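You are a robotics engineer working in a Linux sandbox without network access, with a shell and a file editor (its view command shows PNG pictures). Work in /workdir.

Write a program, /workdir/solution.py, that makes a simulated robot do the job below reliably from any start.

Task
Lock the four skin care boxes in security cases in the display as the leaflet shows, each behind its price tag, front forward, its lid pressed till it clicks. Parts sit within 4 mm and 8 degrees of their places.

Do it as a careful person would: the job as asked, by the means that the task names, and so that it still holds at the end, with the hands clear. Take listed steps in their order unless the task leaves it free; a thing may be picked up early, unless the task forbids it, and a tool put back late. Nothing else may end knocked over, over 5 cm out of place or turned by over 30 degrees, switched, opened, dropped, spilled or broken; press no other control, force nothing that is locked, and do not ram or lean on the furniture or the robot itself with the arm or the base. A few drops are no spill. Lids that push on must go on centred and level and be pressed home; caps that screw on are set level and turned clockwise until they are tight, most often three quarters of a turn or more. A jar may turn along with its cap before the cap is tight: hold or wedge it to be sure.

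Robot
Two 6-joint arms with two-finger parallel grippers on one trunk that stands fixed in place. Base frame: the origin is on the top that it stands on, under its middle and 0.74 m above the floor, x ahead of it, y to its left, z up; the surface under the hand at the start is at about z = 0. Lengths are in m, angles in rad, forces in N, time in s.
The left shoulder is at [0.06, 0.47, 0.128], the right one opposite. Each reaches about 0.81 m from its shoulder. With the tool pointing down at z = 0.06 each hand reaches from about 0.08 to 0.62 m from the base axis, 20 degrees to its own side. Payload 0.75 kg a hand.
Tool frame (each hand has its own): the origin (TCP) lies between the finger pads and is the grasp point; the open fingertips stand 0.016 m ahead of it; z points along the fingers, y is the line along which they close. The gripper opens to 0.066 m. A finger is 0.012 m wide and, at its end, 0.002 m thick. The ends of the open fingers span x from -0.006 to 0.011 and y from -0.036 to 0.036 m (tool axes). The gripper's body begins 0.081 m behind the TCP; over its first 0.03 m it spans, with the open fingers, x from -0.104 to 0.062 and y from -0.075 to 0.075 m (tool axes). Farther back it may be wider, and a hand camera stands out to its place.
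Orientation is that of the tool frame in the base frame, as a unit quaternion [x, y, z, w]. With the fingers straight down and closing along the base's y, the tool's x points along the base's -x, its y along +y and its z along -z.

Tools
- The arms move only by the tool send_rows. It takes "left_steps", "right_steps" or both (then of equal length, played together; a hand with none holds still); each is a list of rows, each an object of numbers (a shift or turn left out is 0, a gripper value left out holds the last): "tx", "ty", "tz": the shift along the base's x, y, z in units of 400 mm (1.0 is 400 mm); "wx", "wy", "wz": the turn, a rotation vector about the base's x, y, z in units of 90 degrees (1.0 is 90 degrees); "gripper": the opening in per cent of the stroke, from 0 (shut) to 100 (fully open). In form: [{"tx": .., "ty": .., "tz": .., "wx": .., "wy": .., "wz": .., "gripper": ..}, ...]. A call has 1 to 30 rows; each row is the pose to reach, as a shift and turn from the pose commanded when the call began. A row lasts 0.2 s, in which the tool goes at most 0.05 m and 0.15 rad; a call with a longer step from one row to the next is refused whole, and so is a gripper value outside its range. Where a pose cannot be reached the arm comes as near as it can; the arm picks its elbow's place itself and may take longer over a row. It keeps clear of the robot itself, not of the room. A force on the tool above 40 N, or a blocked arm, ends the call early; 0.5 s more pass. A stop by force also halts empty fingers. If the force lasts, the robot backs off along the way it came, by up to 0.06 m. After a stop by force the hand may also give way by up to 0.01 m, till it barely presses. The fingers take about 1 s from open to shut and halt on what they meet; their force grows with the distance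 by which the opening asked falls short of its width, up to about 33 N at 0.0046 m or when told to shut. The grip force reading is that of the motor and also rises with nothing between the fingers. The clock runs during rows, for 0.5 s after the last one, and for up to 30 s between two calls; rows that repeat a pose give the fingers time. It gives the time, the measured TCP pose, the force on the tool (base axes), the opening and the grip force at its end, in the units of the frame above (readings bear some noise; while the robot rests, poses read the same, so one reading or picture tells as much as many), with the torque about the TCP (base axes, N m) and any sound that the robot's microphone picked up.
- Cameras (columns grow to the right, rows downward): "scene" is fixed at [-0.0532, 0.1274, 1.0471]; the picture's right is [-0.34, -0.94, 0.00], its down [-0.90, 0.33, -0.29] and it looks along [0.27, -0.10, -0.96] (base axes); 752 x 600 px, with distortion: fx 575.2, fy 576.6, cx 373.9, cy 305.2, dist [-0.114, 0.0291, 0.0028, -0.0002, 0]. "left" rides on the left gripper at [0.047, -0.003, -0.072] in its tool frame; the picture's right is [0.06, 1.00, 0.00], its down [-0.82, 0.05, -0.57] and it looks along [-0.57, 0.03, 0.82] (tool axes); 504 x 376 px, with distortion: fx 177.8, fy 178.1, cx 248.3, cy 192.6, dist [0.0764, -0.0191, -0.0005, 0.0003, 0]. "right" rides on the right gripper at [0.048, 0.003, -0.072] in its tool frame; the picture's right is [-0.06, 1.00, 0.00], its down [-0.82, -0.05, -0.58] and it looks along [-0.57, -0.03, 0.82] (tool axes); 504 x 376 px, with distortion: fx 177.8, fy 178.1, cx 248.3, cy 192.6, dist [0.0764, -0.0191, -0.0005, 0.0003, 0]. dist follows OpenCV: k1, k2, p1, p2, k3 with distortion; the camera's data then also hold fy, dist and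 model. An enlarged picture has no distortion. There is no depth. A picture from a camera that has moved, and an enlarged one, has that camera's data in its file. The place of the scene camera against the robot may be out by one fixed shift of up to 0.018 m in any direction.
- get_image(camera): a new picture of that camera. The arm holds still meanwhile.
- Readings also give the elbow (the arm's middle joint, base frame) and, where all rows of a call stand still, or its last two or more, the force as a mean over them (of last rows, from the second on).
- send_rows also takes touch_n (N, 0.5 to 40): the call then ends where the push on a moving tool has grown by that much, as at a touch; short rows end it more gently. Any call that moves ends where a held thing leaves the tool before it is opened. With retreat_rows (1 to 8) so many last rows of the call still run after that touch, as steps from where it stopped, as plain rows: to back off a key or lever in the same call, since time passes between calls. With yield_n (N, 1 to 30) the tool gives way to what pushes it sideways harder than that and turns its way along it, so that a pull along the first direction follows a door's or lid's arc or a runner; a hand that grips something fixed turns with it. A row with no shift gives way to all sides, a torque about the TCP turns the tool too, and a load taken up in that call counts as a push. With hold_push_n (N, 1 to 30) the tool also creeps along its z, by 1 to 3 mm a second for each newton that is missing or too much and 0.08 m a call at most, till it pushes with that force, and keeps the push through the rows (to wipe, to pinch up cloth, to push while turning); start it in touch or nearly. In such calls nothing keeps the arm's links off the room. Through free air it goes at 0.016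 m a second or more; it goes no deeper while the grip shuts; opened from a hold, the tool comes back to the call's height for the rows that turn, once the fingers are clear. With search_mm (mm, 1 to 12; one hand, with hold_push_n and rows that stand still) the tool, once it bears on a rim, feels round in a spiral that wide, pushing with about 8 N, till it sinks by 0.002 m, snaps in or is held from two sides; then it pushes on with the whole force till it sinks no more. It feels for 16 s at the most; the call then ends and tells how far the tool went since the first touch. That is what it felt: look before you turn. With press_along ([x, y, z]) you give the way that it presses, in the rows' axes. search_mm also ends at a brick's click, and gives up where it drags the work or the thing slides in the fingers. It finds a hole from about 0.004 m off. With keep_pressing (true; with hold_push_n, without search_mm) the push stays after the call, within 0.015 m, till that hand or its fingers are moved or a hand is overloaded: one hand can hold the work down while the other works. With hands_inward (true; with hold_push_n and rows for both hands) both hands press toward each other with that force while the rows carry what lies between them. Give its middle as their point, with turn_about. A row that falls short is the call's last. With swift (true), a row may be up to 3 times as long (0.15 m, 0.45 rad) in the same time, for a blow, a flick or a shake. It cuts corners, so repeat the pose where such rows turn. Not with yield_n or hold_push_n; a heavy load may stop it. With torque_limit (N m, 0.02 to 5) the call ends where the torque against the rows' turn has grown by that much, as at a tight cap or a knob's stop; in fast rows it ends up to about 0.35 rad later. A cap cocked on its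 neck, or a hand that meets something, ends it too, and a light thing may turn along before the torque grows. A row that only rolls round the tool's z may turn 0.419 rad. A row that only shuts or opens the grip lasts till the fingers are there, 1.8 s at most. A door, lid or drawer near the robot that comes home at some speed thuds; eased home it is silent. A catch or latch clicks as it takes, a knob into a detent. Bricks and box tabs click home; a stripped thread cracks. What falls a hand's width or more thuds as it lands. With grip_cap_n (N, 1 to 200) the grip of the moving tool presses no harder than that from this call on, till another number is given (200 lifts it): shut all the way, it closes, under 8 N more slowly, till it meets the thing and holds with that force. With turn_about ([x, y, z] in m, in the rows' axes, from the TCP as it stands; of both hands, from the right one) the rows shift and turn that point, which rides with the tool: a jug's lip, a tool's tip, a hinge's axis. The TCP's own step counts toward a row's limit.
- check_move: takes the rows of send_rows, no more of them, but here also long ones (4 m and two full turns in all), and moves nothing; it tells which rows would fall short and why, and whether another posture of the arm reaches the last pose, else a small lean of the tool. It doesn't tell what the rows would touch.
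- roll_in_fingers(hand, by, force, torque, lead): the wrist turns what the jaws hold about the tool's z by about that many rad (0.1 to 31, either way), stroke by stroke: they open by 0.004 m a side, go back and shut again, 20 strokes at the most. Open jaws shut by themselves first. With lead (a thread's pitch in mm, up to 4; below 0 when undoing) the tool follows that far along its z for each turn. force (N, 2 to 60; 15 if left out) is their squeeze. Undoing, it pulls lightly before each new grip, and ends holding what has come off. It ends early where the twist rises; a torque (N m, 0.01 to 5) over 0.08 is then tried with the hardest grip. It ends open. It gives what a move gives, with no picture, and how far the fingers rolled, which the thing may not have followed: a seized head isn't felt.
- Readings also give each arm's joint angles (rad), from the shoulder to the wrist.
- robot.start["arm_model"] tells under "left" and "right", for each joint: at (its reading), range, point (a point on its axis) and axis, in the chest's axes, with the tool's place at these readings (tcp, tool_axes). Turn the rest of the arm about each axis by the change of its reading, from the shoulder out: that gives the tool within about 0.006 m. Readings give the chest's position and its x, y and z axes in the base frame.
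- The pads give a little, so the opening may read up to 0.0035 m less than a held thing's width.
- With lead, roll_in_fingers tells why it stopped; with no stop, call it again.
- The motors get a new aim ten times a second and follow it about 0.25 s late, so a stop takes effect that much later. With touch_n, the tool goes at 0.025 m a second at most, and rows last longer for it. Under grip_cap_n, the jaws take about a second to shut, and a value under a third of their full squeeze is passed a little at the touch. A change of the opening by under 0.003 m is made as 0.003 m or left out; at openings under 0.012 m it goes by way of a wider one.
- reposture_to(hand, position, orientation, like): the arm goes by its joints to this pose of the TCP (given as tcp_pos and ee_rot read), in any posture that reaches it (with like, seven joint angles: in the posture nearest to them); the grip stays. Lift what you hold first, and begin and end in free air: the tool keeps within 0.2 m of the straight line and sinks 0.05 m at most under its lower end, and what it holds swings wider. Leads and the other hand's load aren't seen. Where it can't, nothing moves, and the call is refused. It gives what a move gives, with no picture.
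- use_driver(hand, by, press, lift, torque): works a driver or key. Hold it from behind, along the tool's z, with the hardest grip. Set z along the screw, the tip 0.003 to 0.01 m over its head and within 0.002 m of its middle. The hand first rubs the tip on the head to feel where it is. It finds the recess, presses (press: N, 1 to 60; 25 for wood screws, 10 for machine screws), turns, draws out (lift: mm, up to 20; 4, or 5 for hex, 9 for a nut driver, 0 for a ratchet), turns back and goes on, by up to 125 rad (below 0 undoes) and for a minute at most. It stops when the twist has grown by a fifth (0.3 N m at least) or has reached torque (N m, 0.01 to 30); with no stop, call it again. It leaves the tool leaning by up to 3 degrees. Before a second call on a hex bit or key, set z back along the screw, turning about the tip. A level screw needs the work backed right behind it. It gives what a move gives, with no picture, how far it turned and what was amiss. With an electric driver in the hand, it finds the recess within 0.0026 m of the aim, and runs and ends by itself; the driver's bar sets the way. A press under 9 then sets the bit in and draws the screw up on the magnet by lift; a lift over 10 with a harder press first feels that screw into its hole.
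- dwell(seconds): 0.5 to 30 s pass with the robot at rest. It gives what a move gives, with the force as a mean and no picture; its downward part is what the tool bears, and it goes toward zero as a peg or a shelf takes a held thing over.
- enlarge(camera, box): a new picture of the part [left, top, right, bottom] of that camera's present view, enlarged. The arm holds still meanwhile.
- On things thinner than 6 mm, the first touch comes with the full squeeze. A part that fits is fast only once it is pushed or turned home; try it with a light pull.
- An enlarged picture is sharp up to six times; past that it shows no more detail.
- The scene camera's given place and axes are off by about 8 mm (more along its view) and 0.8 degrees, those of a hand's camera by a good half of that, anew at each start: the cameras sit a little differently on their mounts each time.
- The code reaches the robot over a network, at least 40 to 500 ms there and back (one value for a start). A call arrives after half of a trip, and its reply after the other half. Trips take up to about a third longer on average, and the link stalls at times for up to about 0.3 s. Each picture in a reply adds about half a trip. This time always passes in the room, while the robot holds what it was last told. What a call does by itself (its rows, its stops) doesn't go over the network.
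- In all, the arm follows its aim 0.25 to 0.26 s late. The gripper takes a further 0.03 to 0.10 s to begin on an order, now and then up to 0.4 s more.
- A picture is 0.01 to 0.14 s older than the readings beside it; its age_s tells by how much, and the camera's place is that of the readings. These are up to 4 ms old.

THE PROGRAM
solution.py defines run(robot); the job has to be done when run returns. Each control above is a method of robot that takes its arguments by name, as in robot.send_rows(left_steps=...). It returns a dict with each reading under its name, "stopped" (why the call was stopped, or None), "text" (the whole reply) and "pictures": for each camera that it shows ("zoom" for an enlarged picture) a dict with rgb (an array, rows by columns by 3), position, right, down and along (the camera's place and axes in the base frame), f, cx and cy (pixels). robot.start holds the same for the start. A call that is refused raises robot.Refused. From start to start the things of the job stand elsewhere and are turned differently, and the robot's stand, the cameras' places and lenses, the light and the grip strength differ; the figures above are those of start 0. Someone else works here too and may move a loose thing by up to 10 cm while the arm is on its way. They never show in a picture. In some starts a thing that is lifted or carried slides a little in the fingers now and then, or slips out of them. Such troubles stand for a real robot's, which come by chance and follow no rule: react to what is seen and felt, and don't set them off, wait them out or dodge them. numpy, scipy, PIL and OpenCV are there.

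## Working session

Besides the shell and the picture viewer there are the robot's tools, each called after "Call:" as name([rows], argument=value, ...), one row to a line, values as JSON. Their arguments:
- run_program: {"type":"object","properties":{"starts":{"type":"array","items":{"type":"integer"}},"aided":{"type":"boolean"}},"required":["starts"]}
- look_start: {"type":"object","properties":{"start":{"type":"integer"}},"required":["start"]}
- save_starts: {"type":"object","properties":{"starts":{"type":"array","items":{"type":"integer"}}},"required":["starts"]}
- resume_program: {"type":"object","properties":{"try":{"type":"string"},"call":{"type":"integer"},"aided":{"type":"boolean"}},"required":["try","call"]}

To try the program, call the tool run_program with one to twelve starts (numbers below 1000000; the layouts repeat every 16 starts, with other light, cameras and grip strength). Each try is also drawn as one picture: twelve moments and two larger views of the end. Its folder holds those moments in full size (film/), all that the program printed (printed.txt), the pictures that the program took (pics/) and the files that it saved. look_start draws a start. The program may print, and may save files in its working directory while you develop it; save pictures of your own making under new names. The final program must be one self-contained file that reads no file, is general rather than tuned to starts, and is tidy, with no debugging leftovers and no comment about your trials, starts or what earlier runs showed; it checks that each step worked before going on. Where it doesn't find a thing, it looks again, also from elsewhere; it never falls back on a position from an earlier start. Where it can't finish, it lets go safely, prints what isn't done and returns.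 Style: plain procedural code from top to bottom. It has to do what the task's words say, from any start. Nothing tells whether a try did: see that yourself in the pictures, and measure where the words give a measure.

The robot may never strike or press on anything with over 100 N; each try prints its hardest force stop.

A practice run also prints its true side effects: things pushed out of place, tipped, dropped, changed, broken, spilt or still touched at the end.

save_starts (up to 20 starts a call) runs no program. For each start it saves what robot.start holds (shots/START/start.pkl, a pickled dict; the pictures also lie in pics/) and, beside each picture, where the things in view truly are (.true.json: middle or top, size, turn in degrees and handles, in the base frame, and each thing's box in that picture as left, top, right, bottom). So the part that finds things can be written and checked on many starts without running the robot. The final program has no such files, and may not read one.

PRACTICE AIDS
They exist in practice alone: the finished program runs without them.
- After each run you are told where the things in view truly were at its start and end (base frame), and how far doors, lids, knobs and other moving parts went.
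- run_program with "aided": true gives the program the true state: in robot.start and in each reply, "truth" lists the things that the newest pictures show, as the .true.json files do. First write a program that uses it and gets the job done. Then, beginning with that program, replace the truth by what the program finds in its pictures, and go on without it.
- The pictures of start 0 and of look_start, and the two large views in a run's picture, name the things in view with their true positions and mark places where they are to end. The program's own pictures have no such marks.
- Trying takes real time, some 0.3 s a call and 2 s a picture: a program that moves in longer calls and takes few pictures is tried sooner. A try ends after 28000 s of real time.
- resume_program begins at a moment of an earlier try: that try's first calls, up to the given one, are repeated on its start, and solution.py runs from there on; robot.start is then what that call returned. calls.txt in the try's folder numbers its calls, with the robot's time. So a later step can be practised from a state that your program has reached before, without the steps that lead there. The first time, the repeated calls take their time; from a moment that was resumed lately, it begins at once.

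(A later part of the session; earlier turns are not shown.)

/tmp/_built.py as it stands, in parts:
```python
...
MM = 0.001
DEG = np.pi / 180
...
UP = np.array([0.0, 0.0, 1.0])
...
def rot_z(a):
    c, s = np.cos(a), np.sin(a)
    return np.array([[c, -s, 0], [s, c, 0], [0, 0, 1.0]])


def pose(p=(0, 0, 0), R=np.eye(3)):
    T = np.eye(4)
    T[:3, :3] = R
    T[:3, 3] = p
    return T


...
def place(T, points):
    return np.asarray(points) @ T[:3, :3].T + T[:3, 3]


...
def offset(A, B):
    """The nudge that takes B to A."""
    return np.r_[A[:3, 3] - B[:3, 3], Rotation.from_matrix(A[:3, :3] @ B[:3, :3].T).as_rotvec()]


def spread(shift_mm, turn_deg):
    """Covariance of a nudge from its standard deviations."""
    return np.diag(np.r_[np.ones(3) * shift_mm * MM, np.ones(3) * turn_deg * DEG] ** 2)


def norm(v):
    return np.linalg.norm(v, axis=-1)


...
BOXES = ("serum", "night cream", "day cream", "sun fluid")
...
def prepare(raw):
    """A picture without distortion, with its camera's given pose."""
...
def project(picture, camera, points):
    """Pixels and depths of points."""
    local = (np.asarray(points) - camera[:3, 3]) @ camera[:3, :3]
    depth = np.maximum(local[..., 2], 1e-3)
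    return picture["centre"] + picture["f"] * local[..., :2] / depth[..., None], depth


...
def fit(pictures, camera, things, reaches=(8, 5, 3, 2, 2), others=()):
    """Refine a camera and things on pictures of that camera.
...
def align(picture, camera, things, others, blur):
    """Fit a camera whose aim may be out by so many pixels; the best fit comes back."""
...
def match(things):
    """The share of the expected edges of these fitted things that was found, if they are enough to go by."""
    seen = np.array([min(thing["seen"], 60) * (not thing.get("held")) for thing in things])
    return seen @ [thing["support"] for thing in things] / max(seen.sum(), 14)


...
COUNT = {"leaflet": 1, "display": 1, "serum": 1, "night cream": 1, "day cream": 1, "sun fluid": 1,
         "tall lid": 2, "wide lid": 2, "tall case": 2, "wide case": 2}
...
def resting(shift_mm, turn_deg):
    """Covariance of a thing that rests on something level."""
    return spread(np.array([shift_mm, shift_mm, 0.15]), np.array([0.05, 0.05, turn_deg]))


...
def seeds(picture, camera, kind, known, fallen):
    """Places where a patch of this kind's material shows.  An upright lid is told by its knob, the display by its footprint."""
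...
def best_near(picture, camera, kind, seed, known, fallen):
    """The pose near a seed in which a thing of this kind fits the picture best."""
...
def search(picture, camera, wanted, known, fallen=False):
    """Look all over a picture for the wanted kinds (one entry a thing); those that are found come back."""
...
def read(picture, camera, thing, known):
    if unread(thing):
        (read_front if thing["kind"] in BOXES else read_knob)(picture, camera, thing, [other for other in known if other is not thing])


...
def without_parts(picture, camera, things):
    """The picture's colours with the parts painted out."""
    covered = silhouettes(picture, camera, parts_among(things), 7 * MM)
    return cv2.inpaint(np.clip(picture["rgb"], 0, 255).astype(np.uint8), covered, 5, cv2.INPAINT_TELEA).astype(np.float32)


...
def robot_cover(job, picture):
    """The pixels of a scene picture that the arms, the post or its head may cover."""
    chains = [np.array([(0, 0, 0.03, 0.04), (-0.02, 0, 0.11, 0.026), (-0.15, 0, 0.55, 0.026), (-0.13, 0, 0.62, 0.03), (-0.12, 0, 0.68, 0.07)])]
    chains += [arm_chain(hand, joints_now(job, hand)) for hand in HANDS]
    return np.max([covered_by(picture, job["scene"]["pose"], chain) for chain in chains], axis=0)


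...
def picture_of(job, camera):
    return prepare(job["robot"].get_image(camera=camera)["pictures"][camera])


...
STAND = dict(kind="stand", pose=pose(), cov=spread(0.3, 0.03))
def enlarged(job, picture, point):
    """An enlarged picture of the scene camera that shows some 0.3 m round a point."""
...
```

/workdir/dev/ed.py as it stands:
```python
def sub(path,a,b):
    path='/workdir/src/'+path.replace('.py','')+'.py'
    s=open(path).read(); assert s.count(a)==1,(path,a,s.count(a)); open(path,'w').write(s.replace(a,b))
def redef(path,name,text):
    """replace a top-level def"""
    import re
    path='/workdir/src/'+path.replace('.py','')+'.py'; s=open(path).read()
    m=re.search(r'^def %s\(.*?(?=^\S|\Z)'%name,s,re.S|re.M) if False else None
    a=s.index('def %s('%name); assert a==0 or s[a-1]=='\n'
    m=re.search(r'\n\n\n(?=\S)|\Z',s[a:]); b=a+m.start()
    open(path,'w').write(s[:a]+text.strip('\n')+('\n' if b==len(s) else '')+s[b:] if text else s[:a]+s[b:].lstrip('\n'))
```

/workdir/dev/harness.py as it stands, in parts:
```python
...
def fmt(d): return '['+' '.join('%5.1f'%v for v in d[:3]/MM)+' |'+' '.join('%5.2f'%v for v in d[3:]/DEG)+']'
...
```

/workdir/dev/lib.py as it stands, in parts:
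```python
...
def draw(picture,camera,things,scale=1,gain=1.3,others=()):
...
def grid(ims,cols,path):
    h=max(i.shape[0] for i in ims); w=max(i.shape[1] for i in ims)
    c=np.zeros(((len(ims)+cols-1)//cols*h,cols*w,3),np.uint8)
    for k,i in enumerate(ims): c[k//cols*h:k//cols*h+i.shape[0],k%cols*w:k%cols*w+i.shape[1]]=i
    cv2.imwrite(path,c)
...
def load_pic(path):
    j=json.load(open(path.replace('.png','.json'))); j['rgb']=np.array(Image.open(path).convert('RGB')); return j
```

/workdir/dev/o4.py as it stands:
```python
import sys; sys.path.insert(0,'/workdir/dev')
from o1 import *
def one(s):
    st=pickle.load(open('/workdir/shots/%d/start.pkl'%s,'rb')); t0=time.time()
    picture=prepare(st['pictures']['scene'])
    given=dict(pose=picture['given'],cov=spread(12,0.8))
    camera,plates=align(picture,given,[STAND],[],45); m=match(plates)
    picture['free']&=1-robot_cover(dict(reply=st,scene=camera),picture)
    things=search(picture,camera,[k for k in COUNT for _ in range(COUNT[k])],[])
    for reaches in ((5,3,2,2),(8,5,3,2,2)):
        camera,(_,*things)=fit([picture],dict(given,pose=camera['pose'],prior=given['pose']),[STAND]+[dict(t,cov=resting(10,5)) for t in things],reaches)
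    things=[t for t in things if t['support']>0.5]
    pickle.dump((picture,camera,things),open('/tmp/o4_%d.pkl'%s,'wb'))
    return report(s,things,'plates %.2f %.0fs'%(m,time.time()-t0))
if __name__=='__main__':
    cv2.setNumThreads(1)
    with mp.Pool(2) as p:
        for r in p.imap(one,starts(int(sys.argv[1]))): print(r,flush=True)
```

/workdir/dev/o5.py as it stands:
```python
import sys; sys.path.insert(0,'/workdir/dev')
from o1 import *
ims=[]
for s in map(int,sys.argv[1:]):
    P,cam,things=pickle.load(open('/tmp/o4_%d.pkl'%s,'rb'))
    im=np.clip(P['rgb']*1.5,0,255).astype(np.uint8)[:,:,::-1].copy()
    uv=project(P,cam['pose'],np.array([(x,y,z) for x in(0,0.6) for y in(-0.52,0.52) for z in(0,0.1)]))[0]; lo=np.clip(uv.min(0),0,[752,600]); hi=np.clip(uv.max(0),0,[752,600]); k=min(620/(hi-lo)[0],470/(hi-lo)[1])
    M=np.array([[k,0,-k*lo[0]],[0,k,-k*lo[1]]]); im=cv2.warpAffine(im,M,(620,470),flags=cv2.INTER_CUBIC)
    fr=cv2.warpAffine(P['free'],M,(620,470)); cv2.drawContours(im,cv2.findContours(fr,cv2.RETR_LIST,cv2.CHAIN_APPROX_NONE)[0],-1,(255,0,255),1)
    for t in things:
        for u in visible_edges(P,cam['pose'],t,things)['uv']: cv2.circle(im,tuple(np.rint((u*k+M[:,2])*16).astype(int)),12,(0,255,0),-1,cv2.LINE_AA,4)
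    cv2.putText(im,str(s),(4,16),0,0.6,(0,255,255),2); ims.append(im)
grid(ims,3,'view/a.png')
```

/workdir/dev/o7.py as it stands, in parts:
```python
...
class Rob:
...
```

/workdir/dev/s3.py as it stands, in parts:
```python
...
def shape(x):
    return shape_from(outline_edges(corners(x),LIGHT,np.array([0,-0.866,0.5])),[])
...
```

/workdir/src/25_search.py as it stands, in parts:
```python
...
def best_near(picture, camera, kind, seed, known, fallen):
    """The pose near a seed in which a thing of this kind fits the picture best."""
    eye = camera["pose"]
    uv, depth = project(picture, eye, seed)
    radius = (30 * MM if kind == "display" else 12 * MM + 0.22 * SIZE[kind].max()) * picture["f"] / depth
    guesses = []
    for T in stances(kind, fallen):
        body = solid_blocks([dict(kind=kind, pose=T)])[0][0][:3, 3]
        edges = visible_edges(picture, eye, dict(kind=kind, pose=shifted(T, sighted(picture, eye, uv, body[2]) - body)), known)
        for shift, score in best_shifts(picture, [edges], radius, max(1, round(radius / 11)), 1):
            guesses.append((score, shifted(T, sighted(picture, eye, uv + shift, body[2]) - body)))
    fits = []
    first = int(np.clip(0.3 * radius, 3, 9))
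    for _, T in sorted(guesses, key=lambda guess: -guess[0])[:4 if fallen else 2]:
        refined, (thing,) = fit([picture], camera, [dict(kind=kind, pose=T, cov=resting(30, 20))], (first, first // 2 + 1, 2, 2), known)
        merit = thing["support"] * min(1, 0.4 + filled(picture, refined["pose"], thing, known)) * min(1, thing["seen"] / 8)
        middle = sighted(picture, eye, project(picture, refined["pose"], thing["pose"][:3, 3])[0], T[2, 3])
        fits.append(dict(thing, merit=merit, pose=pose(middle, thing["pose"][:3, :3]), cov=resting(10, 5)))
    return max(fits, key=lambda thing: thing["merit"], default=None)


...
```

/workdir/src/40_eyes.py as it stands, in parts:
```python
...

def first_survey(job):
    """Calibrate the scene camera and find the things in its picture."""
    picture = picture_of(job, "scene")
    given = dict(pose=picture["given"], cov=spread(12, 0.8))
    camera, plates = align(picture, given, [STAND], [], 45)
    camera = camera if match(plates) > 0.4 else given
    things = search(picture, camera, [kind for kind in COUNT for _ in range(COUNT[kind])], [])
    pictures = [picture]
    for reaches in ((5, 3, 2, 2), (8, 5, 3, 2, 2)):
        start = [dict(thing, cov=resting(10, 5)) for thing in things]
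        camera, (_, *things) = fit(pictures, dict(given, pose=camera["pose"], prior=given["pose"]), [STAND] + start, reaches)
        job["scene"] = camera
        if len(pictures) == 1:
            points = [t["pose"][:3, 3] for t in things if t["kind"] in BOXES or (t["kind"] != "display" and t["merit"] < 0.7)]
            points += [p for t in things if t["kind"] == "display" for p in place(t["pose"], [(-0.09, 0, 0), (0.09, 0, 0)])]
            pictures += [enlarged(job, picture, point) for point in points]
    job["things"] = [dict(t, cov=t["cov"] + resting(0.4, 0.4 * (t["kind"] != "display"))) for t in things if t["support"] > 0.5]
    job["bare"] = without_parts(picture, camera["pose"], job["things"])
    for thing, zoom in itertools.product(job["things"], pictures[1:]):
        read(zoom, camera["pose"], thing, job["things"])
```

```bash
cd /workdir; sed -i 's/(round(f\[.support.\],2),)/(round(float(f["support"]),2),)/' dev/o1.py; export OMP_NUM_THREADS=1; python dev/o7.py '033_*' '021_*' | cut -c1-150; python dev/o4.py 32 | cut -c1-170
```

```text
100 el69 n13 mean[1. 0.] max3 D[265.  10.] L1 miss [] false [] zooms 2/6 4s leaf[(-18, -6, 1.0)]
101 el71 n13 mean[ 1. -2.] max3 D[265.  58.] L1 miss [] false [] zooms 0/6 4s leaf[(-19, -2, 0.95)]
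102 el68 n12 mean[ 1. -0.] max3 D[266.   9.] L1 miss [] false ['tl(239,-409)'] zooms 1/6 4s leaf[(-19, -1, 1.0)]
103 el74 n9 mean[ 0. -1.] max2 D[265.  59.] L0 miss ['tc', 'wc', 'wc', 'sf'] false [] zooms 5/9 5s leaf[]
104 el66 n13 mean[ 0. -2.] max4 D[265.  58.] L1 miss [] false [] zooms 0/7 4s leaf[(-17, -8, 0.99)]
105 el66 n12 mean[1. 0.] max4 D[266. -40.] L1 miss ['wc'] false [] zooms 1/6 4s leaf[(-19, -4, 1.0)]
106 el49 n10 mean[ 0. -0.] max1 D[216.  10.] L1 miss ['nc', 'tc', 'tl'] false [] zooms 0/5 3s leaf[(-19, 1, 0.99)]
107 el68 n12 mean[ 1. -0.] max2 D[216.  10.] L1 miss ['tl'] false [] zooms 0/6 4s leaf[(-19, 0, 1.0)]
108 el70 n13 mean[ 1. -0.] max2 D[215. -40.] L1 miss [] false [] zooms 0/6 4s leaf[(-19, -3, 0.98)]
109 el68 n13 mean[ 1. -1.] max2 D[265. -41.] L1 miss [] false [] zooms 1/6 4s leaf[(-19, -3, 0.92)]
110 el74 n13 mean[ 1. -0.] max2 D[166. -40.] L1 miss [] false [] zooms 0/6 4s leaf[(-18, -4, 0.96)]
111 el66 n11 mean[ 1. -1.] max3 D[266.  59.] L1 miss ['wc'] false ['tl(220,-417)'] zooms 1/6 4s leaf[(-19, -2, 0.89)]
202 el36 n13 mean[ 0. -0.] max2 D[216.  10.] L1 miss [] false [] zooms 0/8 4s leaf[(-20, -20, 0.68)]
209 el35 n12 mean[1. 1.] max3 D[216.  10.] L1 miss ['s'] false [] zooms 0/6 4s leaf[(-19, -6, 1.0)]
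211 el40 n12 mean[0. 1.] max2 D[265.  61.] L1 miss ['tl'] false [] zooms 0/6 4s leaf[(-19, 1, 0.89)]
218 el34 n10 mean[1. 1.] max3 D[216.  11.] L1 miss ['tc', 'wc', 'tl'] false [] zooms 0/7 3s leaf[(-18, 2, 0.86)]
223 el19 n11 mean[1. 1.] max3 D[266.  61.] L1 miss ['tc', 'wc'] false [] zooms 3/9 4s leaf[(-18, -1, 0.75)]
235 el37 n10 mean[ 1. -1.] max2 D[216.  10.] L1 miss ['nc', 'dc', 'tl'] false [] zooms 0/6 3s leaf[(-18, -1, 0.94)]
264 el41 n12 mean[ 2. -1.] max3 D[266.  59.] L1 miss ['tc'] false [] zooms 0/7 4s leaf[(-16, -7, 1.0)]
279 el34 n11 mean[-0. -1.] max3 DNone L1 miss ['wc', 'd'] false [] zooms 0/6 3s leaf[(-19, 4, 0.97)]
282 el34 n11 mean[ 0. -1.] max2 D[216.   9.] L1 miss ['tc', 'tl'] false [] zooms 0/8 3s leaf[(-19, -1, 0.99)]
299 el24 n10 mean[ 1. -1.] max3 D[216.  10.] L1 miss ['tl', 'wl', 'tl'] false [] zooms 0/8 4s leaf[(-19, -2, 1.0)]
356 el29 n8 mean[0. 0.] max2 D[265.  10.] L1 miss ['tc', 's', 'wc', 'nc', 'tc'] false [] zooms 0/8 3s leaf[(-18, -5, 1.0)]
359 el45 n12 mean[0. 0.] max1 D[265.  60.] L1 miss ['tc'] false [] zooms 0/6 4s leaf[(-18, 8, 0.97)]
223 el19 n8 mean[ 1. -0.] max3 D[266.  60.] L1 miss ['tc', 'wc', 'sf', 'tl', 'wl'] false ['tc(604,652)'] plates 0.60 3s leaf[(-19, -2, 0.97)]
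299 el24 n10 mean[2. 1.] max6 D[216.  11.] L1 miss ['tl', 'wl', 'tl'] false [] plates 0.99 3s leaf[(-17, 1, 1.0)]
330 el24 n10 mean[1. 0.] max11 D[215.  10.] L0 miss ['tc', 'wc', 'wl'] false [] plates 0.98 3s leaf[]
356 el29 n12 mean[ 1. -0.] max9 D[259.  11.] L1 miss ['wc'] false [] plates 0.97 2s leaf[(-20, -4, 0.96)]
279 el34 n11 mean[1. 0.] max6 DNone L0 miss ['wc', 'd'] false ['wc(493,-138)'] plates 0.86 3s leaf[]
218 el34 n11 mean[1. 1.] max9 D[210.  10.] L1 miss ['tc', 'tl'] false [] plates 0.99 2s leaf[(-17, 2, 0.98)]
282 el34 n11 mean[ 0. -0.] max4 D[216.  10.] L1 miss ['wc', 'tc'] false [] plates 0.95 3s leaf[(-18, 2, 0.97)]
209 el35 n12 mean[3. 1.] max6 D[217.  10.] L1 miss ['s'] false [] plates 0.90 3s leaf[(-17, -6, 1.0)]
298 el35 n12 mean[1. 0.] max3 D[216.  10.] L0 miss ['wl'] false [] plates 0.97 3s leaf[]
250 el36 n12 mean[2. 0.] max4 D[217.  10.] L0 miss ['nc'] false [] plates 0.88 3s leaf[]
202 el36 n10 mean[1. 1.] max4 D[217.  11.] L0 miss ['wc', 'tc', 'tl'] false ['tc(326,-94)'] plates 0.85 3s leaf[]
207 el36 n10 mean[ 3. -0.] max6 D[268.  60.] L0 miss ['wc', 'nc', 'tl'] false ['tl(594,156)', 'wc(495,-196)'] plates 0.88 3s leaf[]
240 el37 n11 mean[ 3. -0.] max5 D[217.  10.] L0 miss ['sf', 'wl'] false [] plates 0.85 3s leaf[]
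346 el37 n12 mean[ 1. -0.] max9 D[217.  11.] L0 miss ['tl'] false [] plates 0.84 3s leaf[]
288 el37 n11 mean[3. 2.] max7 D[217.  11.] L0 miss ['sf', 'wl'] false ['wl(617,187)'] plates 0.84 3s leaf[]
235 el37 n11 mean[-0. -1.] max4 D[213.   9.] L1 miss ['tc', 'tl'] false [] plates 0.92 2s leaf[(-18, -1, 0.98)]
315 el38 n10 mean[ 1. -1.] max5 D[214.  10.] L1 miss ['tc', 'tl', 'wl'] false [] plates 0.92 2s leaf[(-17, 0, 0.98)]
244 el39 n13 mean[ 3. -1.] max8 D[267.   9.] L0 miss [] false [] plates 0.89 3s leaf[]
211 el40 n9 mean[1. 0.] max3 DNone L1 miss ['nc', 'wc', 'tl', 'd'] false [] plates 0.95 2s leaf[(-18, 0, 0.97)]
264 el41 n8 mean[1. 1.] max3 DNone L1 miss ['wc', 'dc', 'sf', 'wl', 'd'] false [] plates 0.93 2s leaf[(-17, -6, 1.0)]
260 el41 n11 mean[ 2. -1.] max7 D[266.  10.] L1 miss ['wl', 'tl'] false [] plates 0.96 3s leaf[(3, -70, 0.84)]
274 el42 n12 mean[3. 2.] max6 D[266.  11.] L0 miss ['wl'] false [] plates 0.87 3s leaf[]
215 el42 n12 mean[ 3. -1.] max6 D[267.  60.] L1 miss [] false [] plates 0.95 3s leaf[(-15, 7, 1.0)]
285 el44 n10 mean[1. 0.] max4 D[266. -40.] L1 miss ['wc', 'nc', 'wc'] false [] plates 0.90 2s leaf[(-19, -1, 0.98)]
359 el45 n9 mean[0. 0.] max8 D[265.  60.] L1 miss ['wc', 'tc', 'tl', 'tl'] false [] plates 0.94 3s leaf[(0, 57, 0.53)]
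1 el45 n12 mean[ 1. -1.] max4 D[216.   9.] L1 miss ['wl'] false ['wl(-24,12)'] plates 0.88 3s leaf[(-17, -8, 1.0)]
347 el45 n11 mean[ 1. -1.] max3 D[216.   9.] L0 miss ['tc', 'wl'] false ['wl(486,27)'] plates 0.80 3s leaf[]
278 el46 n10 mean[ 1. -1.] max2 D[265.   8.] L1 miss ['wc', 'wc', 'dc'] false [] plates 0.82 3s leaf[(-20, -1, 1.0)]
336 el47 n11 mean[1. 1.] max8 D[215.  11.] L1 miss ['wc', 'tc'] false [] plates 0.91 3s leaf[(-19, 114, 0.62)]
227 el47 n12 mean[2. 1.] max7 D[267.  61.] L0 miss ['wc'] false [] plates 0.82 3s leaf[]
331 el47 n10 mean[-0. -0.] max1 D[214.  10.] L1 miss ['wc', 'tc', 'wl'] false [] plates 0.90 2s leaf[(-19, 0, 1.0)]
221 el47 n11 mean[0. 0.] max4 D[266. -40.] L1 miss ['wc', 'sf'] false [] plates 0.90 2s leaf[(-19, -1, 1.0)]
```

```bash
cd /workdir; export OMP_NUM_THREADS=1; python dev/o7.py '021_*103' '033_*279' >/dev/null; python dev/o5.py 103 279 330 298 250 207 240 244 274
```

```text
(no output)
```

View /workdir/view/a.png

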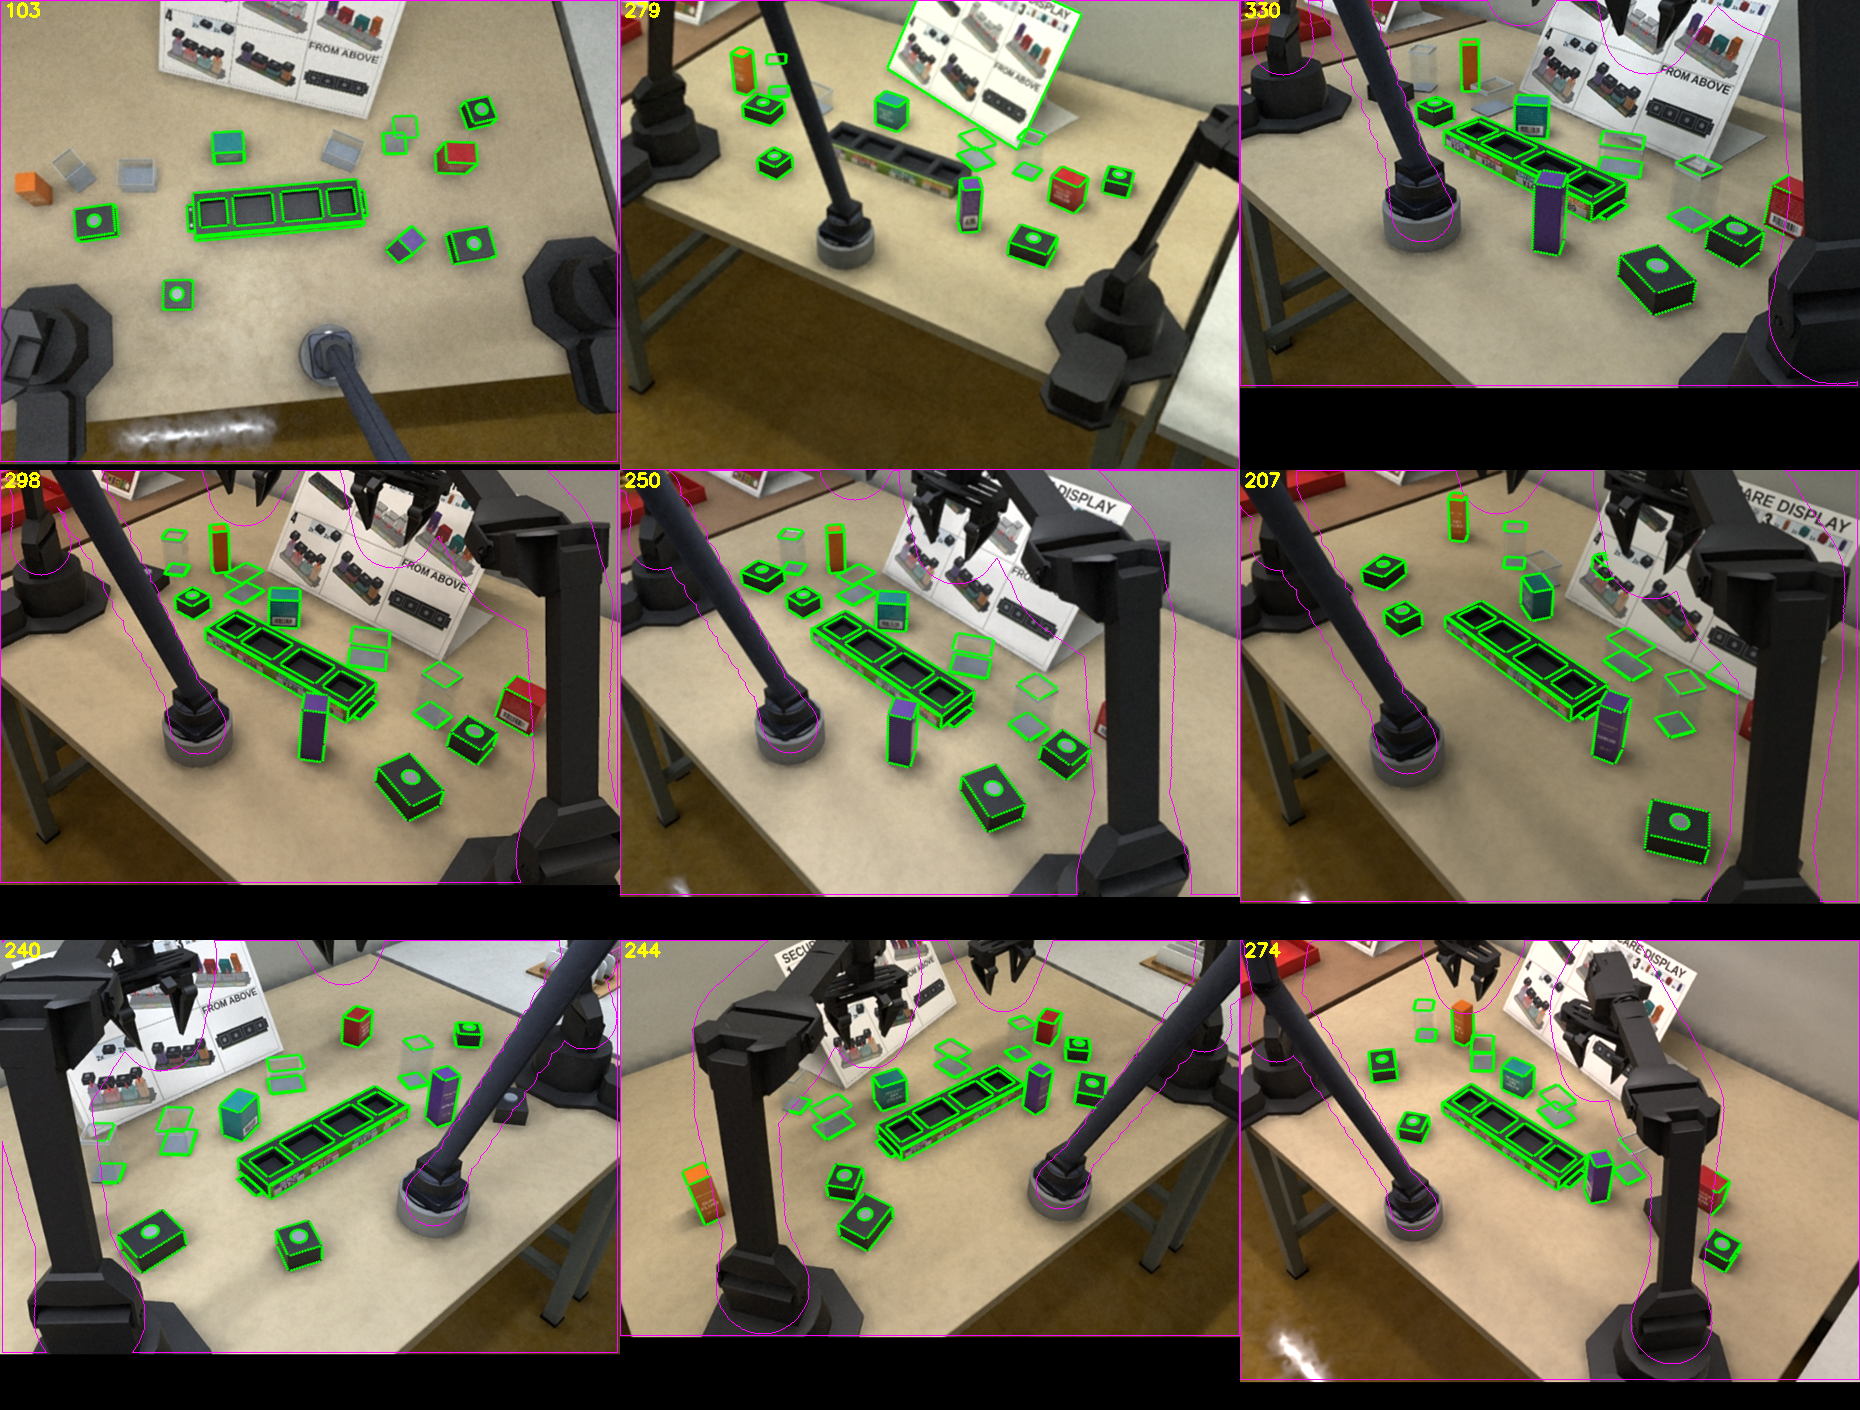

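```bash
cd /workdir; export OMP_NUM_THREADS=1; cat > /tmp/d1.py <<'EOF'
import sys; sys.path.insert(0,'/workdir/dev')
from o7 import *
for r in sys.argv[1:]:
    R=Rob(glob.glob('/workdir/runs/'+r)[0]); picture=R.P
    given=dict(pose=picture['given'],cov=spread(12,0.8))
    camera,plates=align(picture,given,[STAND],[],45); print(r,match(plates),fmt(offset(camera['pose'],given['pose'])))
    things=search(picture,camera,[k for k in COUNT for _ in range(COUNT[k])],[])
    print(picture['table'])
    for t in things: print('  ',t['kind'],t['pose'][:3,3],'%.2f'%t['merit'])
    for kind in ('leaflet','display'):
        for s in seeds(picture,camera['pose'],kind,[],False):
            b=best_near(picture,camera,kind,s,[],False); print(kind,s,b and (b['pose'][:3,3],b['merit'],b['support']))
EOF
python /tmp/d1.py '021_*103' '033_*279'
```

```text
021_*103 0.4317539611351615 [  5.9  42.7  -9.7 |-2.98 -0.81  0.58]
[118.272 109.489  90.895]
   display [0.261 0.058 0.013] 0.51
   serum [ 0.168 -0.149  0.049] 0.65
   night cream [ 0.323 -0.278  0.031] 0.68
   day cream [0.377 0.134 0.031] 0.72
   wide lid [ 0.164 -0.278  0.017] 1.00
   tall lid [0.126 0.241 0.017] 1.00
   tall lid [ 0.415 -0.347  0.017] 0.99
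   wide lid [0.263 0.374 0.017] 0.81
   wide case [ 0.357 -0.074  0.025] 0.69
   tall case [ 0.372 -0.177  0.043] 0.64
   tall case [0.353 0.405 0.043] 0.59
   wide case [0.34  0.299 0.025] 0.59
leaflet [0.596 0.044 0.135] (array([0.564, 0.04 , 0.135]), np.float64(0.42428579955059653), np.float64(0.42428579955059653))
leaflet [ 0.524 -0.54   0.135] (array([ 0.506, -0.497,  0.135]), np.float64(0.20631846577808638), np.float64(0.2845519530990679))
display [0.264 0.056 0.013] (array([0.261, 0.058, 0.013]), np.float64(0.5139832038844957), np.float64(0.5139832038844957))
display [0.772 0.388 0.013] (array([0.767, 0.389, 0.013]), np.float64(0.11610071935556304), np.float64(0.12785433215053787))
display [ 0.804 -0.376  0.013] (array([ 0.781, -0.348,  0.013]), np.float64(0.1253370513959579), np.float64(0.1253370513959579))
display [ 0.804 -0.46   0.013] (array([ 0.789, -0.45 ,  0.013]), np.float64(0.03811120953147377), np.float64(0.046113573194875294))
033_*279 0.8923136316257644 [ -3.3 -17.0   9.7 |-1.08  0.19 -0.14]
[135.585 126.153  98.208]
   leaflet [0.573 0.041 0.135] 0.99
   serum [ 0.17  -0.153  0.049] 0.86
   night cream [ 0.327 -0.279  0.031] 0.98
   day cream [0.384 0.14  0.031] 1.00
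   sun fluid [0.33  0.489 0.049] 0.99
   wide lid [ 0.165 -0.28   0.017] 1.00
   wide lid [0.267 0.388 0.017] 1.00
   tall lid [ 0.42  -0.347  0.017] 1.00
   tall lid [0.124 0.248 0.017] 1.00
   wide case [ 0.365 -0.07   0.025] 0.89
   tall case [ 0.379 -0.175  0.043] 0.69
   tall case [0.364 0.422 0.043] 0.55
leaflet [0.652 0.068 0.135] (array([0.573, 0.041, 0.135]), np.float64(0.9933498300740219), np.float64(0.9933498300740219))
display [0.288 0.064 0.013] (array([0.258, 0.06 , 0.013]), np.float64(0.345648853592122), np.float64(0.345648853592122))
display [0.464 0.448 0.013] (array([0.472, 0.468, 0.013]), np.float64(0.1312498797433584), np.float64(0.1312498797433584))
display [ 0.788 -0.228  0.013] (array([ 0.765, -0.239,  0.013]), np.float64(0.15845689507030294), np.float64(0.17461813962533923))
display [0.32  0.28  0.013] (array([0.302, 0.276, 0.013]), np.float64(0.15284267938986024), np.float64(0.15284267938986024))
```

```bash
cd /workdir; export OMP_NUM_THREADS=1; cat > dev/c1.py <<'EOF'
import sys; sys.path.insert(0,'/workdir/dev')
from o1 import *
def one(f):
    picture=prepare(load_pic(f)); given=dict(pose=picture['given'],cov=spread(12,0.8))
    camera,plates=calibrated(picture) if 'calibrated' in globals() else align(picture,given,[STAND],[],45)
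    d=offset(camera['pose'],given['pose'])
    pts=np.array([(0.1,0.4,0),(0.1,-0.4,0),(0.4,0.3,0),(0.4,-0.3,0)]); px=project(picture,camera['pose'],pts)[0]-project(picture,given['pose'],pts)[0]
    return f,match(plates),d,norm(px).max(),np.sqrt(d@np.linalg.solve(given['cov'],d)),camera['pose']
if __name__=='__main__':
    cv2.setNumThreads(1); seen={}
    for r in sorted(glob.glob('/workdir/runs/0[1-9]*')):
        f=sorted(glob.glob(r+'/pics/*_scene.png'))
        if len(f)>1 and int(f[1].split('/')[-1][:3])<3: seen[r.split('start')[1]]=f[1]
    F=list(seen.values())+sorted(glob.glob('/workdir/shots/*/pics/000_scene.png'))*(len(sys.argv)>1)
    with mp.Pool(2) as p: R=p.map(one,F)
    pickle.dump(R,open('/tmp/c1.pkl','wb'))
    print(len(R),'match pct',np.percentile([r[1] for r in R],[0,5,25,50]),'px',np.percentile([r[3] for r in R],[50,90,99,100]),'maha',np.percentile([r[4] for r in R],[50,90,99,100]))
    for r in R:
        if r[1]<0.72 or r[4]>3.5: print(r[0][9:],'%.2f'%r[1],fmt(r[2]),'%.0f px'%r[3],'%.1f'%r[4])
EOF
python dev/c1.py all
```

```text
176 match pct [0.485 0.608 0.848 0.888] px [11.662 19.081 24.915 32.411] maha [1.737 2.367 4.006 4.475]
shots/201/pics/000_scene.png 0.61 [ -2.9  41.8 -10.8 |-2.04  0.35 -0.46] 12 px 4.5
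shots/219/pics/000_scene.png 0.61 [-10.7  34.3   5.2 |-1.94  0.48 -0.49] 12 px 4.0
shots/223/pics/000_scene.png 0.60 [ -5.5   9.9   3.9 |-0.92  0.52  0.07] 13 px 1.7
shots/243/pics/000_scene.png 0.51 [-13.2 -26.2   6.8 | 2.39  0.05  0.06] 15 px 3.9
shots/255/pics/000_scene.png 0.60 [-11.9 -11.7   4.1 | 0.54  0.33  0.54] 12 px 1.8
shots/265/pics/000_scene.png 0.64 [ -4.8  -8.0  -1.6 | 0.07  0.84 -0.48] 14 px 1.4
shots/280/pics/000_scene.png 0.57 [-10.3 -24.0   0.7 | 1.60  0.20  0.34] 11 px 3.0
shots/289/pics/000_scene.png 0.49 [-13.0  33.6  17.9 |-1.77  0.17 -0.67] 10 px 4.1
shots/304/pics/000_scene.png 0.48 [ 19.1  20.8   2.8 |-2.15  0.12  0.26] 18 px 3.6
shots/328/pics/000_scene.png 0.55 [ -3.9 -34.5   2.8 | 1.22 -0.19 -0.15] 7 px 3.3
shots/340/pics/000_scene.png 0.57 [-18.6 -15.6   4.2 | 1.46  0.24  0.10] 17 px 2.8
shots/353/pics/000_scene.png 0.52 [ 14.2 -11.1   3.2 | 0.60  0.07  0.14] 8 px 1.7
```

```bash
cd /workdir; export OMP_NUM_THREADS=1; sed -i "s/if len(f)>1 and int(f\[1\].split('\/')\[-1\]\[:3\])<3:/if len(f)>1 and int(f[1].split('\/')[-1][:3])<6:/" dev/c1.py; ls runs/021_start103/pics | head -8; cat > dev/c2.py <<'EOF'
import sys; sys.path.insert(0,'/workdir/dev')
from o1 import *
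ims=[]
for a in sys.argv[1:]:
    f=sorted(glob.glob('/workdir/runs/'+a+'/pics/*_scene.png'))[1] if '_' in a else '/workdir/shots/%s/pics/000_scene.png'%a
    picture=prepare(load_pic(f)); given=dict(pose=picture['given'],cov=spread(12,0.8))
    camera,plates=calibrated(picture) if 'calibrated' in globals() else align(picture,given,[STAND],[],45)
    im=draw(picture,camera['pose'],[STAND],2,1.6)
    uv=project(picture,camera['pose'],np.array([(x,y,0) for x in(-0.15,0.2) for y in(-0.6,0.6)]))[0]*2
    lo=np.clip(uv.min(0),0,[1504,1200]).astype(int); hi=np.clip(uv.max(0),0,[1504,1200]).astype(int); im=im[lo[1]:hi[1],lo[0]:hi[0]]
    k=min(950/im.shape[1],480/im.shape[0]); im=cv2.resize(im,None,fx=k,fy=k,interpolation=cv2.INTER_AREA); cv2.putText(im,a+' %.2f'%match(plates),(4,16),0,0.6,(0,255,255),2); ims.append(im)
grid(ims,2,'view/a.png')
EOF
python dev/c2.py '021_*103' 201 219 243 289 304
```

```text
000_left.json
000_left.png
000_right.json
000_right.png
000_scene.json
000_scene.png
004_scene.json
004_scene.png
```

View /workdir/view/a.png

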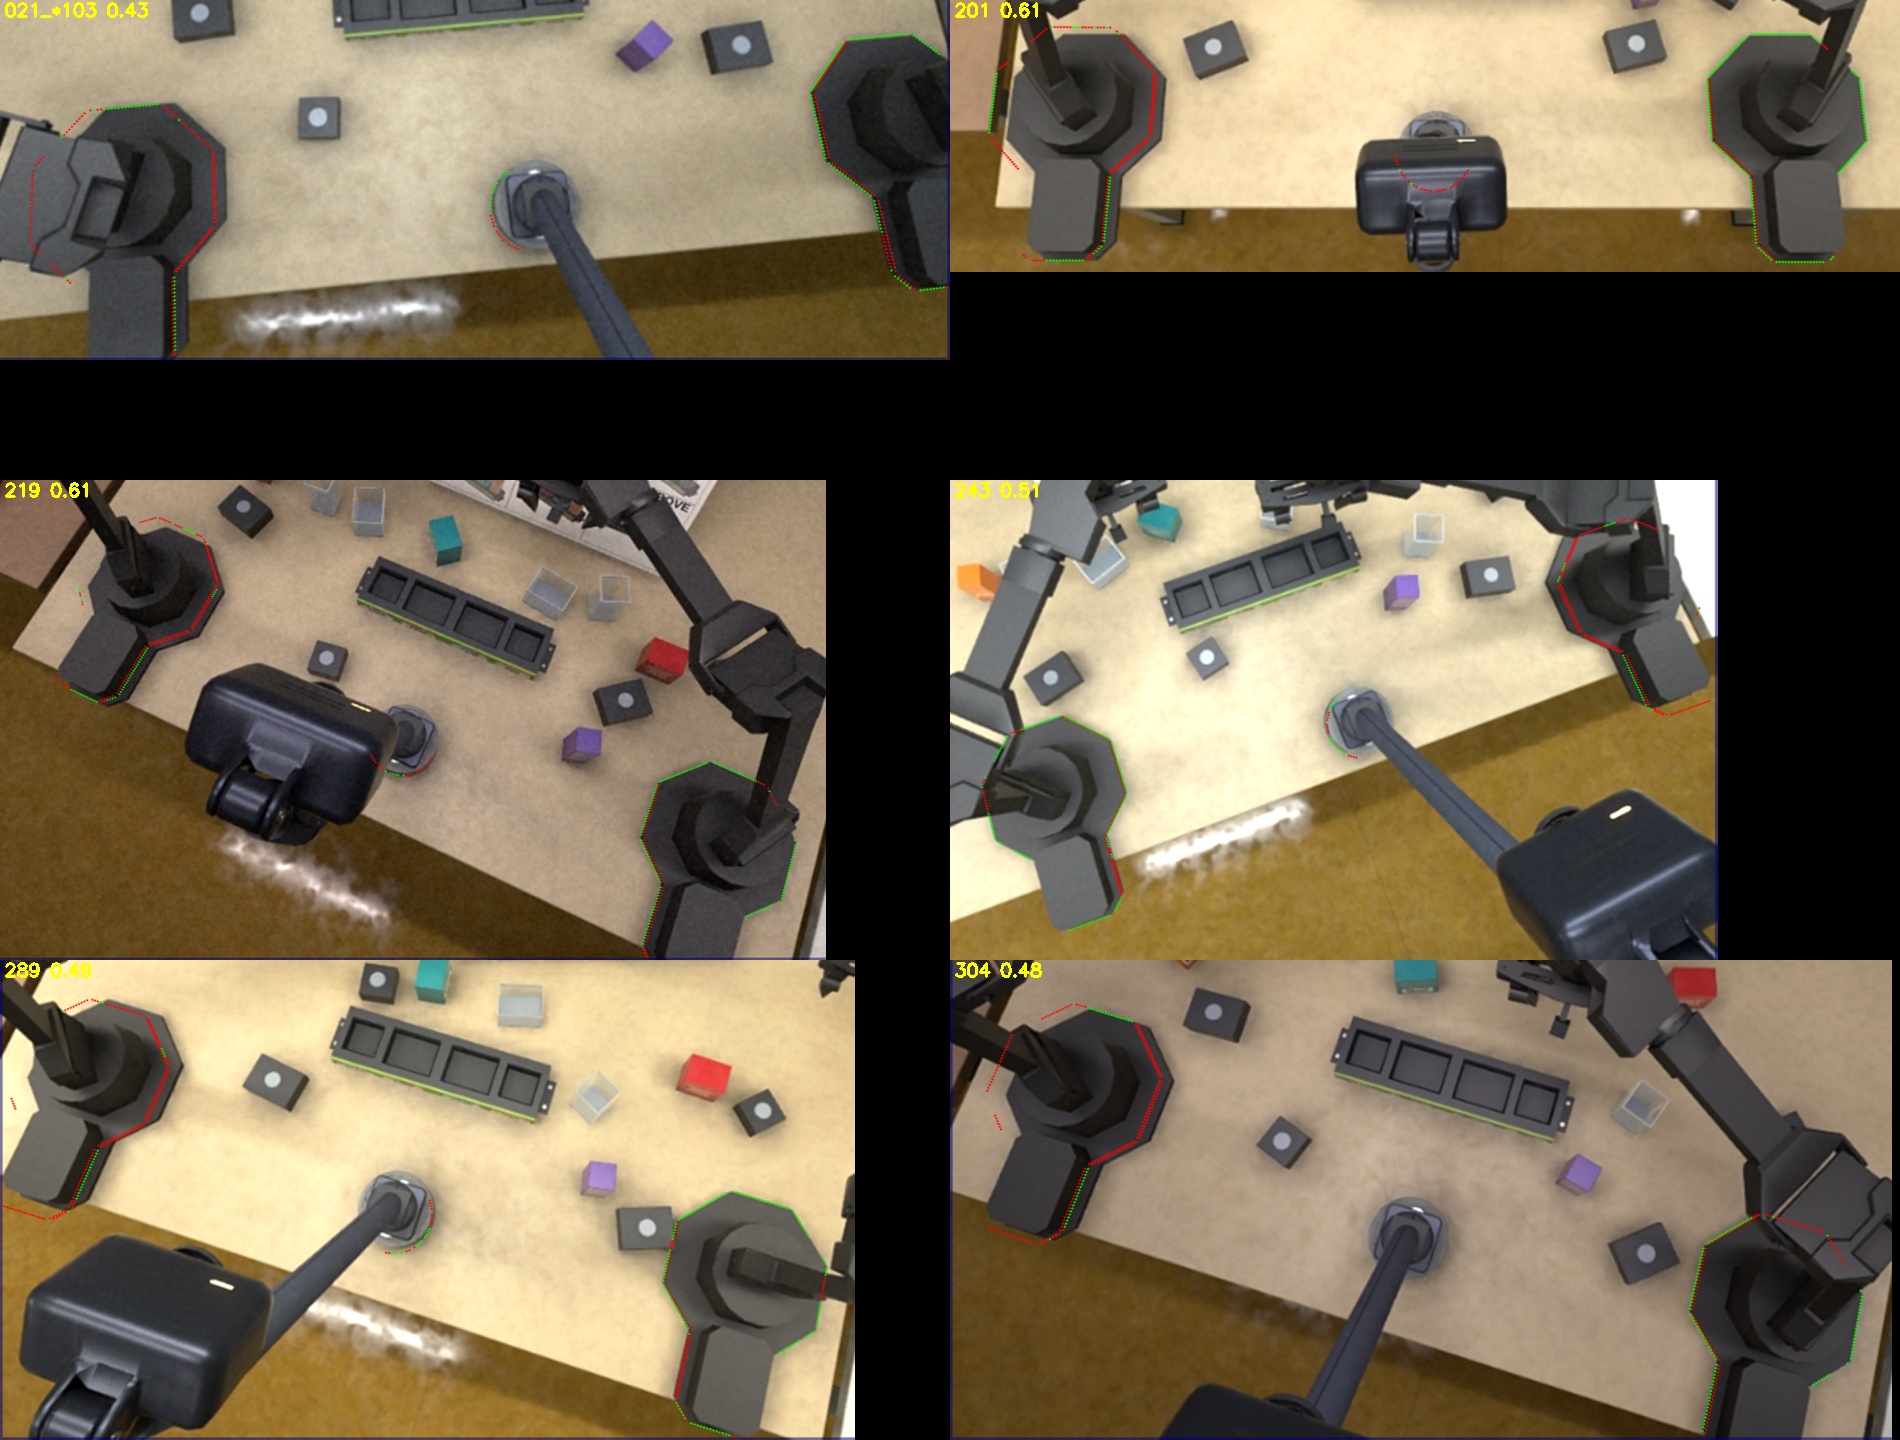

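```bash
cd /workdir; export OMP_NUM_THREADS=1; python - <<'EOF'
import sys; sys.path.insert(0,'dev')
from ed import *
sub('40_eyes','''def first_survey(job):''','''def calibrated(picture):
    """The scene camera, fitted to what stands fixed on the table from starts at several distances and rolls."""
    starts = [picture["given"] @ pose(UP * depth * MM, rot_z(roll * DEG)) for depth in (-30, -15, 0, 15, 30) for roll in (-0.8, 0.8)]
    return max((align(picture, dict(pose=T, cov=spread(12, 0.8)), [STAND], [], 45) for T in starts), key=lambda fitted: match(fitted[1]))


def first_survey(job):''')
sub('40_eyes','camera, plates = align(picture, given, [STAND], [], 45)','camera, plates = calibrated(picture)')
EOF
time python dev/c1.py all
```

```text
218 match pct [0.612 0.795 0.851 0.89 ] px [11.711 19.315 24.66  32.444] maha [1.711 2.315 2.828 3.261]
runs/017_start46/pics/004_scene.png 0.72 [ -4.7  -1.0   7.0 | 0.47  0.67 -0.35] 10 px 1.3
shots/223/pics/000_scene.png 0.61 [ -3.1  12.2   1.3 |-0.84  0.69  0.17] 15 px 1.7
real	0m34.433s
user	1m6.487s
sys	0m1.008s
```

```bash
cd /workdir; export OMP_NUM_THREADS=1; python - <<'EOF'
import sys; sys.path.insert(0,'dev')
from ed import *
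redef('40_eyes','first_survey','''
def first_survey(job):
    """Calibrate the scene camera and find the things in its picture."""
    picture = picture_of(job, "scene")
    given = dict(pose=picture["given"], cov=spread(12, 0.8))
    camera, plates = calibrated(picture)
    camera = job["scene"] = camera if match(plates) > 0.4 else given
    uncovered_part = dict(picture, free=picture["free"] & (1 - robot_cover(job, picture)))
    things = search(uncovered_part, camera, [kind for kind in COUNT for _ in range(COUNT[kind])], [])
    pictures = [picture]
    for reaches in ((5, 3, 2, 2), (8, 5, 3, 2, 2)):
        start = [dict(thing, cov=resting(10, 5)) for thing in things]
        camera, (_, *things) = fit(pictures, dict(given, pose=camera["pose"], prior=given["pose"]), [STAND] + start, reaches)
        job["scene"] = camera
        if len(pictures) == 1:
            points = [t["pose"][:3, 3] for t in things if t["kind"] in BOXES or (t["kind"] != "display" and t["merit"] < 0.7)]
            points += [p for t in things if t["kind"] == "display" for p in place(t["pose"], [(-0.09, 0, 0), (0.09, 0, 0)])]
            pictures += [enlarged(job, picture, point) for point in points]
    job["things"] = [dict(t, cov=t["cov"] + resting(0.4, 0.4 * (t["kind"] != "display"))) for t in things if t["support"] > 0.5]
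    job["bare"] = without_parts(picture, camera["pose"], job["things"])
    for thing, zoom in itertools.product(job["things"], pictures[1:]):
        read(zoom, camera["pose"], thing, job["things"])
''')
sub('25_search','max(1, round(radius / 11)), 1):','max(1, round(radius / 11)), 2):')
sub('25_search','[:4 if fallen else 2]:','[:6 if fallen or kind == "display" else 3]:')
EOF
python dev/o7.py '033_*' '021_*' '024_*'| cut -c1-150 | grep -v 'miss \[\] false \[\]'
```

```text
102 el68 n12 mean[ 1. -0.] max3 D[266.   9.] L1 miss [] false ['tl(239,-409)'] zooms 1/6 4s leaf[(-19, -1, 1.0)]
103 el74 n12 mean[ 0. -1.] max2 D[265.  59.] L1 miss ['wc'] false [] zooms 2/7 5s leaf[(-18, 6, 0.99)]
105 el66 n12 mean[1. 0.] max4 D[266. -40.] L1 miss ['wc'] false [] zooms 1/6 4s leaf[(-19, -4, 1.0)]
106 el49 n10 mean[ 0. -0.] max1 D[216.  10.] L1 miss ['nc', 'tc', 'tl'] false [] zooms 0/5 3s leaf[(-19, 1, 0.99)]
107 el68 n12 mean[ 1. -0.] max2 D[216.  10.] L1 miss ['tl'] false [] zooms 0/6 5s leaf[(-19, 0, 1.0)]
108 el70 n12 mean[ 1. -0.] max2 D[215. -40.] L1 miss ['tl'] false [] zooms 0/6 4s leaf[(-19, -3, 0.98)]
111 el66 n11 mean[ 1. -1.] max3 D[266.  59.] L1 miss ['wc'] false ['tl(220,-417)'] zooms 1/6 5s leaf[(-19, -2, 0.89)]
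113 el37 n9 mean[1. 0.] max3 D[216.  10.] L1 miss ['tc', 's', 'wc', 'sf'] false [] zooms 0/6 4s leaf[(-18, -7, 1.0)]
115 el36 n2 mean[0. 0.] max1 DNone L0 miss ['tc', 's', 'wc', 'nc', 'wc', 'tc', 'tl', 'wl', 'wl', 'tl', 'd'] false [] zooms 2/4 3s leaf[]
116 el52 n12 mean[ 0. -1.] max3 D[265.   9.] L1 miss ['sf'] false [] zooms 0/5 4s leaf[(-19, -7, 1.0)]
118 el67 n12 mean[ 1. -1.] max3 D[266.   9.] L1 miss [] false ['tl(239,-410)'] zooms 0/6 5s leaf[(-19, -1, 1.0)]
120 el75 n12 mean[-0. -1.] max2 D[265.  60.] L1 miss ['wc'] false [] zooms 3/7 5s leaf[(-18, -6, 0.95)]
209 el35 n12 mean[1. 1.] max3 D[216.  10.] L1 miss ['s'] false [] zooms 0/6 4s leaf[(-19, -6, 1.0)]
211 el40 n12 mean[0. 1.] max2 D[265.  61.] L1 miss ['tl'] false [] zooms 0/6 4s leaf[(-19, 1, 0.89)]
218 el34 n8 mean[1. 2.] max5 DNone L1 miss ['tc', 'wc', 'wc', 'tl', 'd'] false [] zooms 1/7 3s leaf[(-17, 5, 0.89)]
223 el19 n11 mean[1. 0.] max3 D[266.  61.] L1 miss ['tc', 'wc'] false [] zooms 3/9 5s leaf[(-18, -1, 0.75)]
235 el37 n9 mean[ 1. -0.] max2 D[216.  10.] L1 miss ['nc', 'tc', 'tl', 'tl'] false [] zooms 0/5 3s leaf[(-18, -1, 0.97)]
264 el41 n12 mean[ 2. -1.] max3 D[266.  59.] L1 miss ['tc'] false [] zooms 0/7 4s leaf[(-16, -7, 1.0)]
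279 el34 n11 mean[-0. -2.] max4 DNone L1 miss ['wc', 'd'] false [] zooms 0/5 4s leaf[(-20, 4, 0.94)]
282 el34 n10 mean[ 0. -1.] max2 D[216.   9.] L1 miss ['tc', 'wl', 'tl'] false [] zooms 0/7 4s leaf[(-19, -1, 0.99)]
299 el24 n10 mean[ 1. -1.] max3 D[216.   9.] L1 miss ['tl', 'wl', 'tl'] false [] zooms 0/7 4s leaf[(-19, -2, 1.0)]
356 el29 n9 mean[0. 1.] max2 D[265.  10.] L1 miss ['tc', 's', 'wc', 'tc'] false [] zooms 0/8 3s leaf[(-18, -5, 1.0)]
359 el45 n12 mean[0. 0.] max1 D[265.  60.] L1 miss ['tc'] false [] zooms 0/6 5s leaf[(-18, 8, 0.97)]
```

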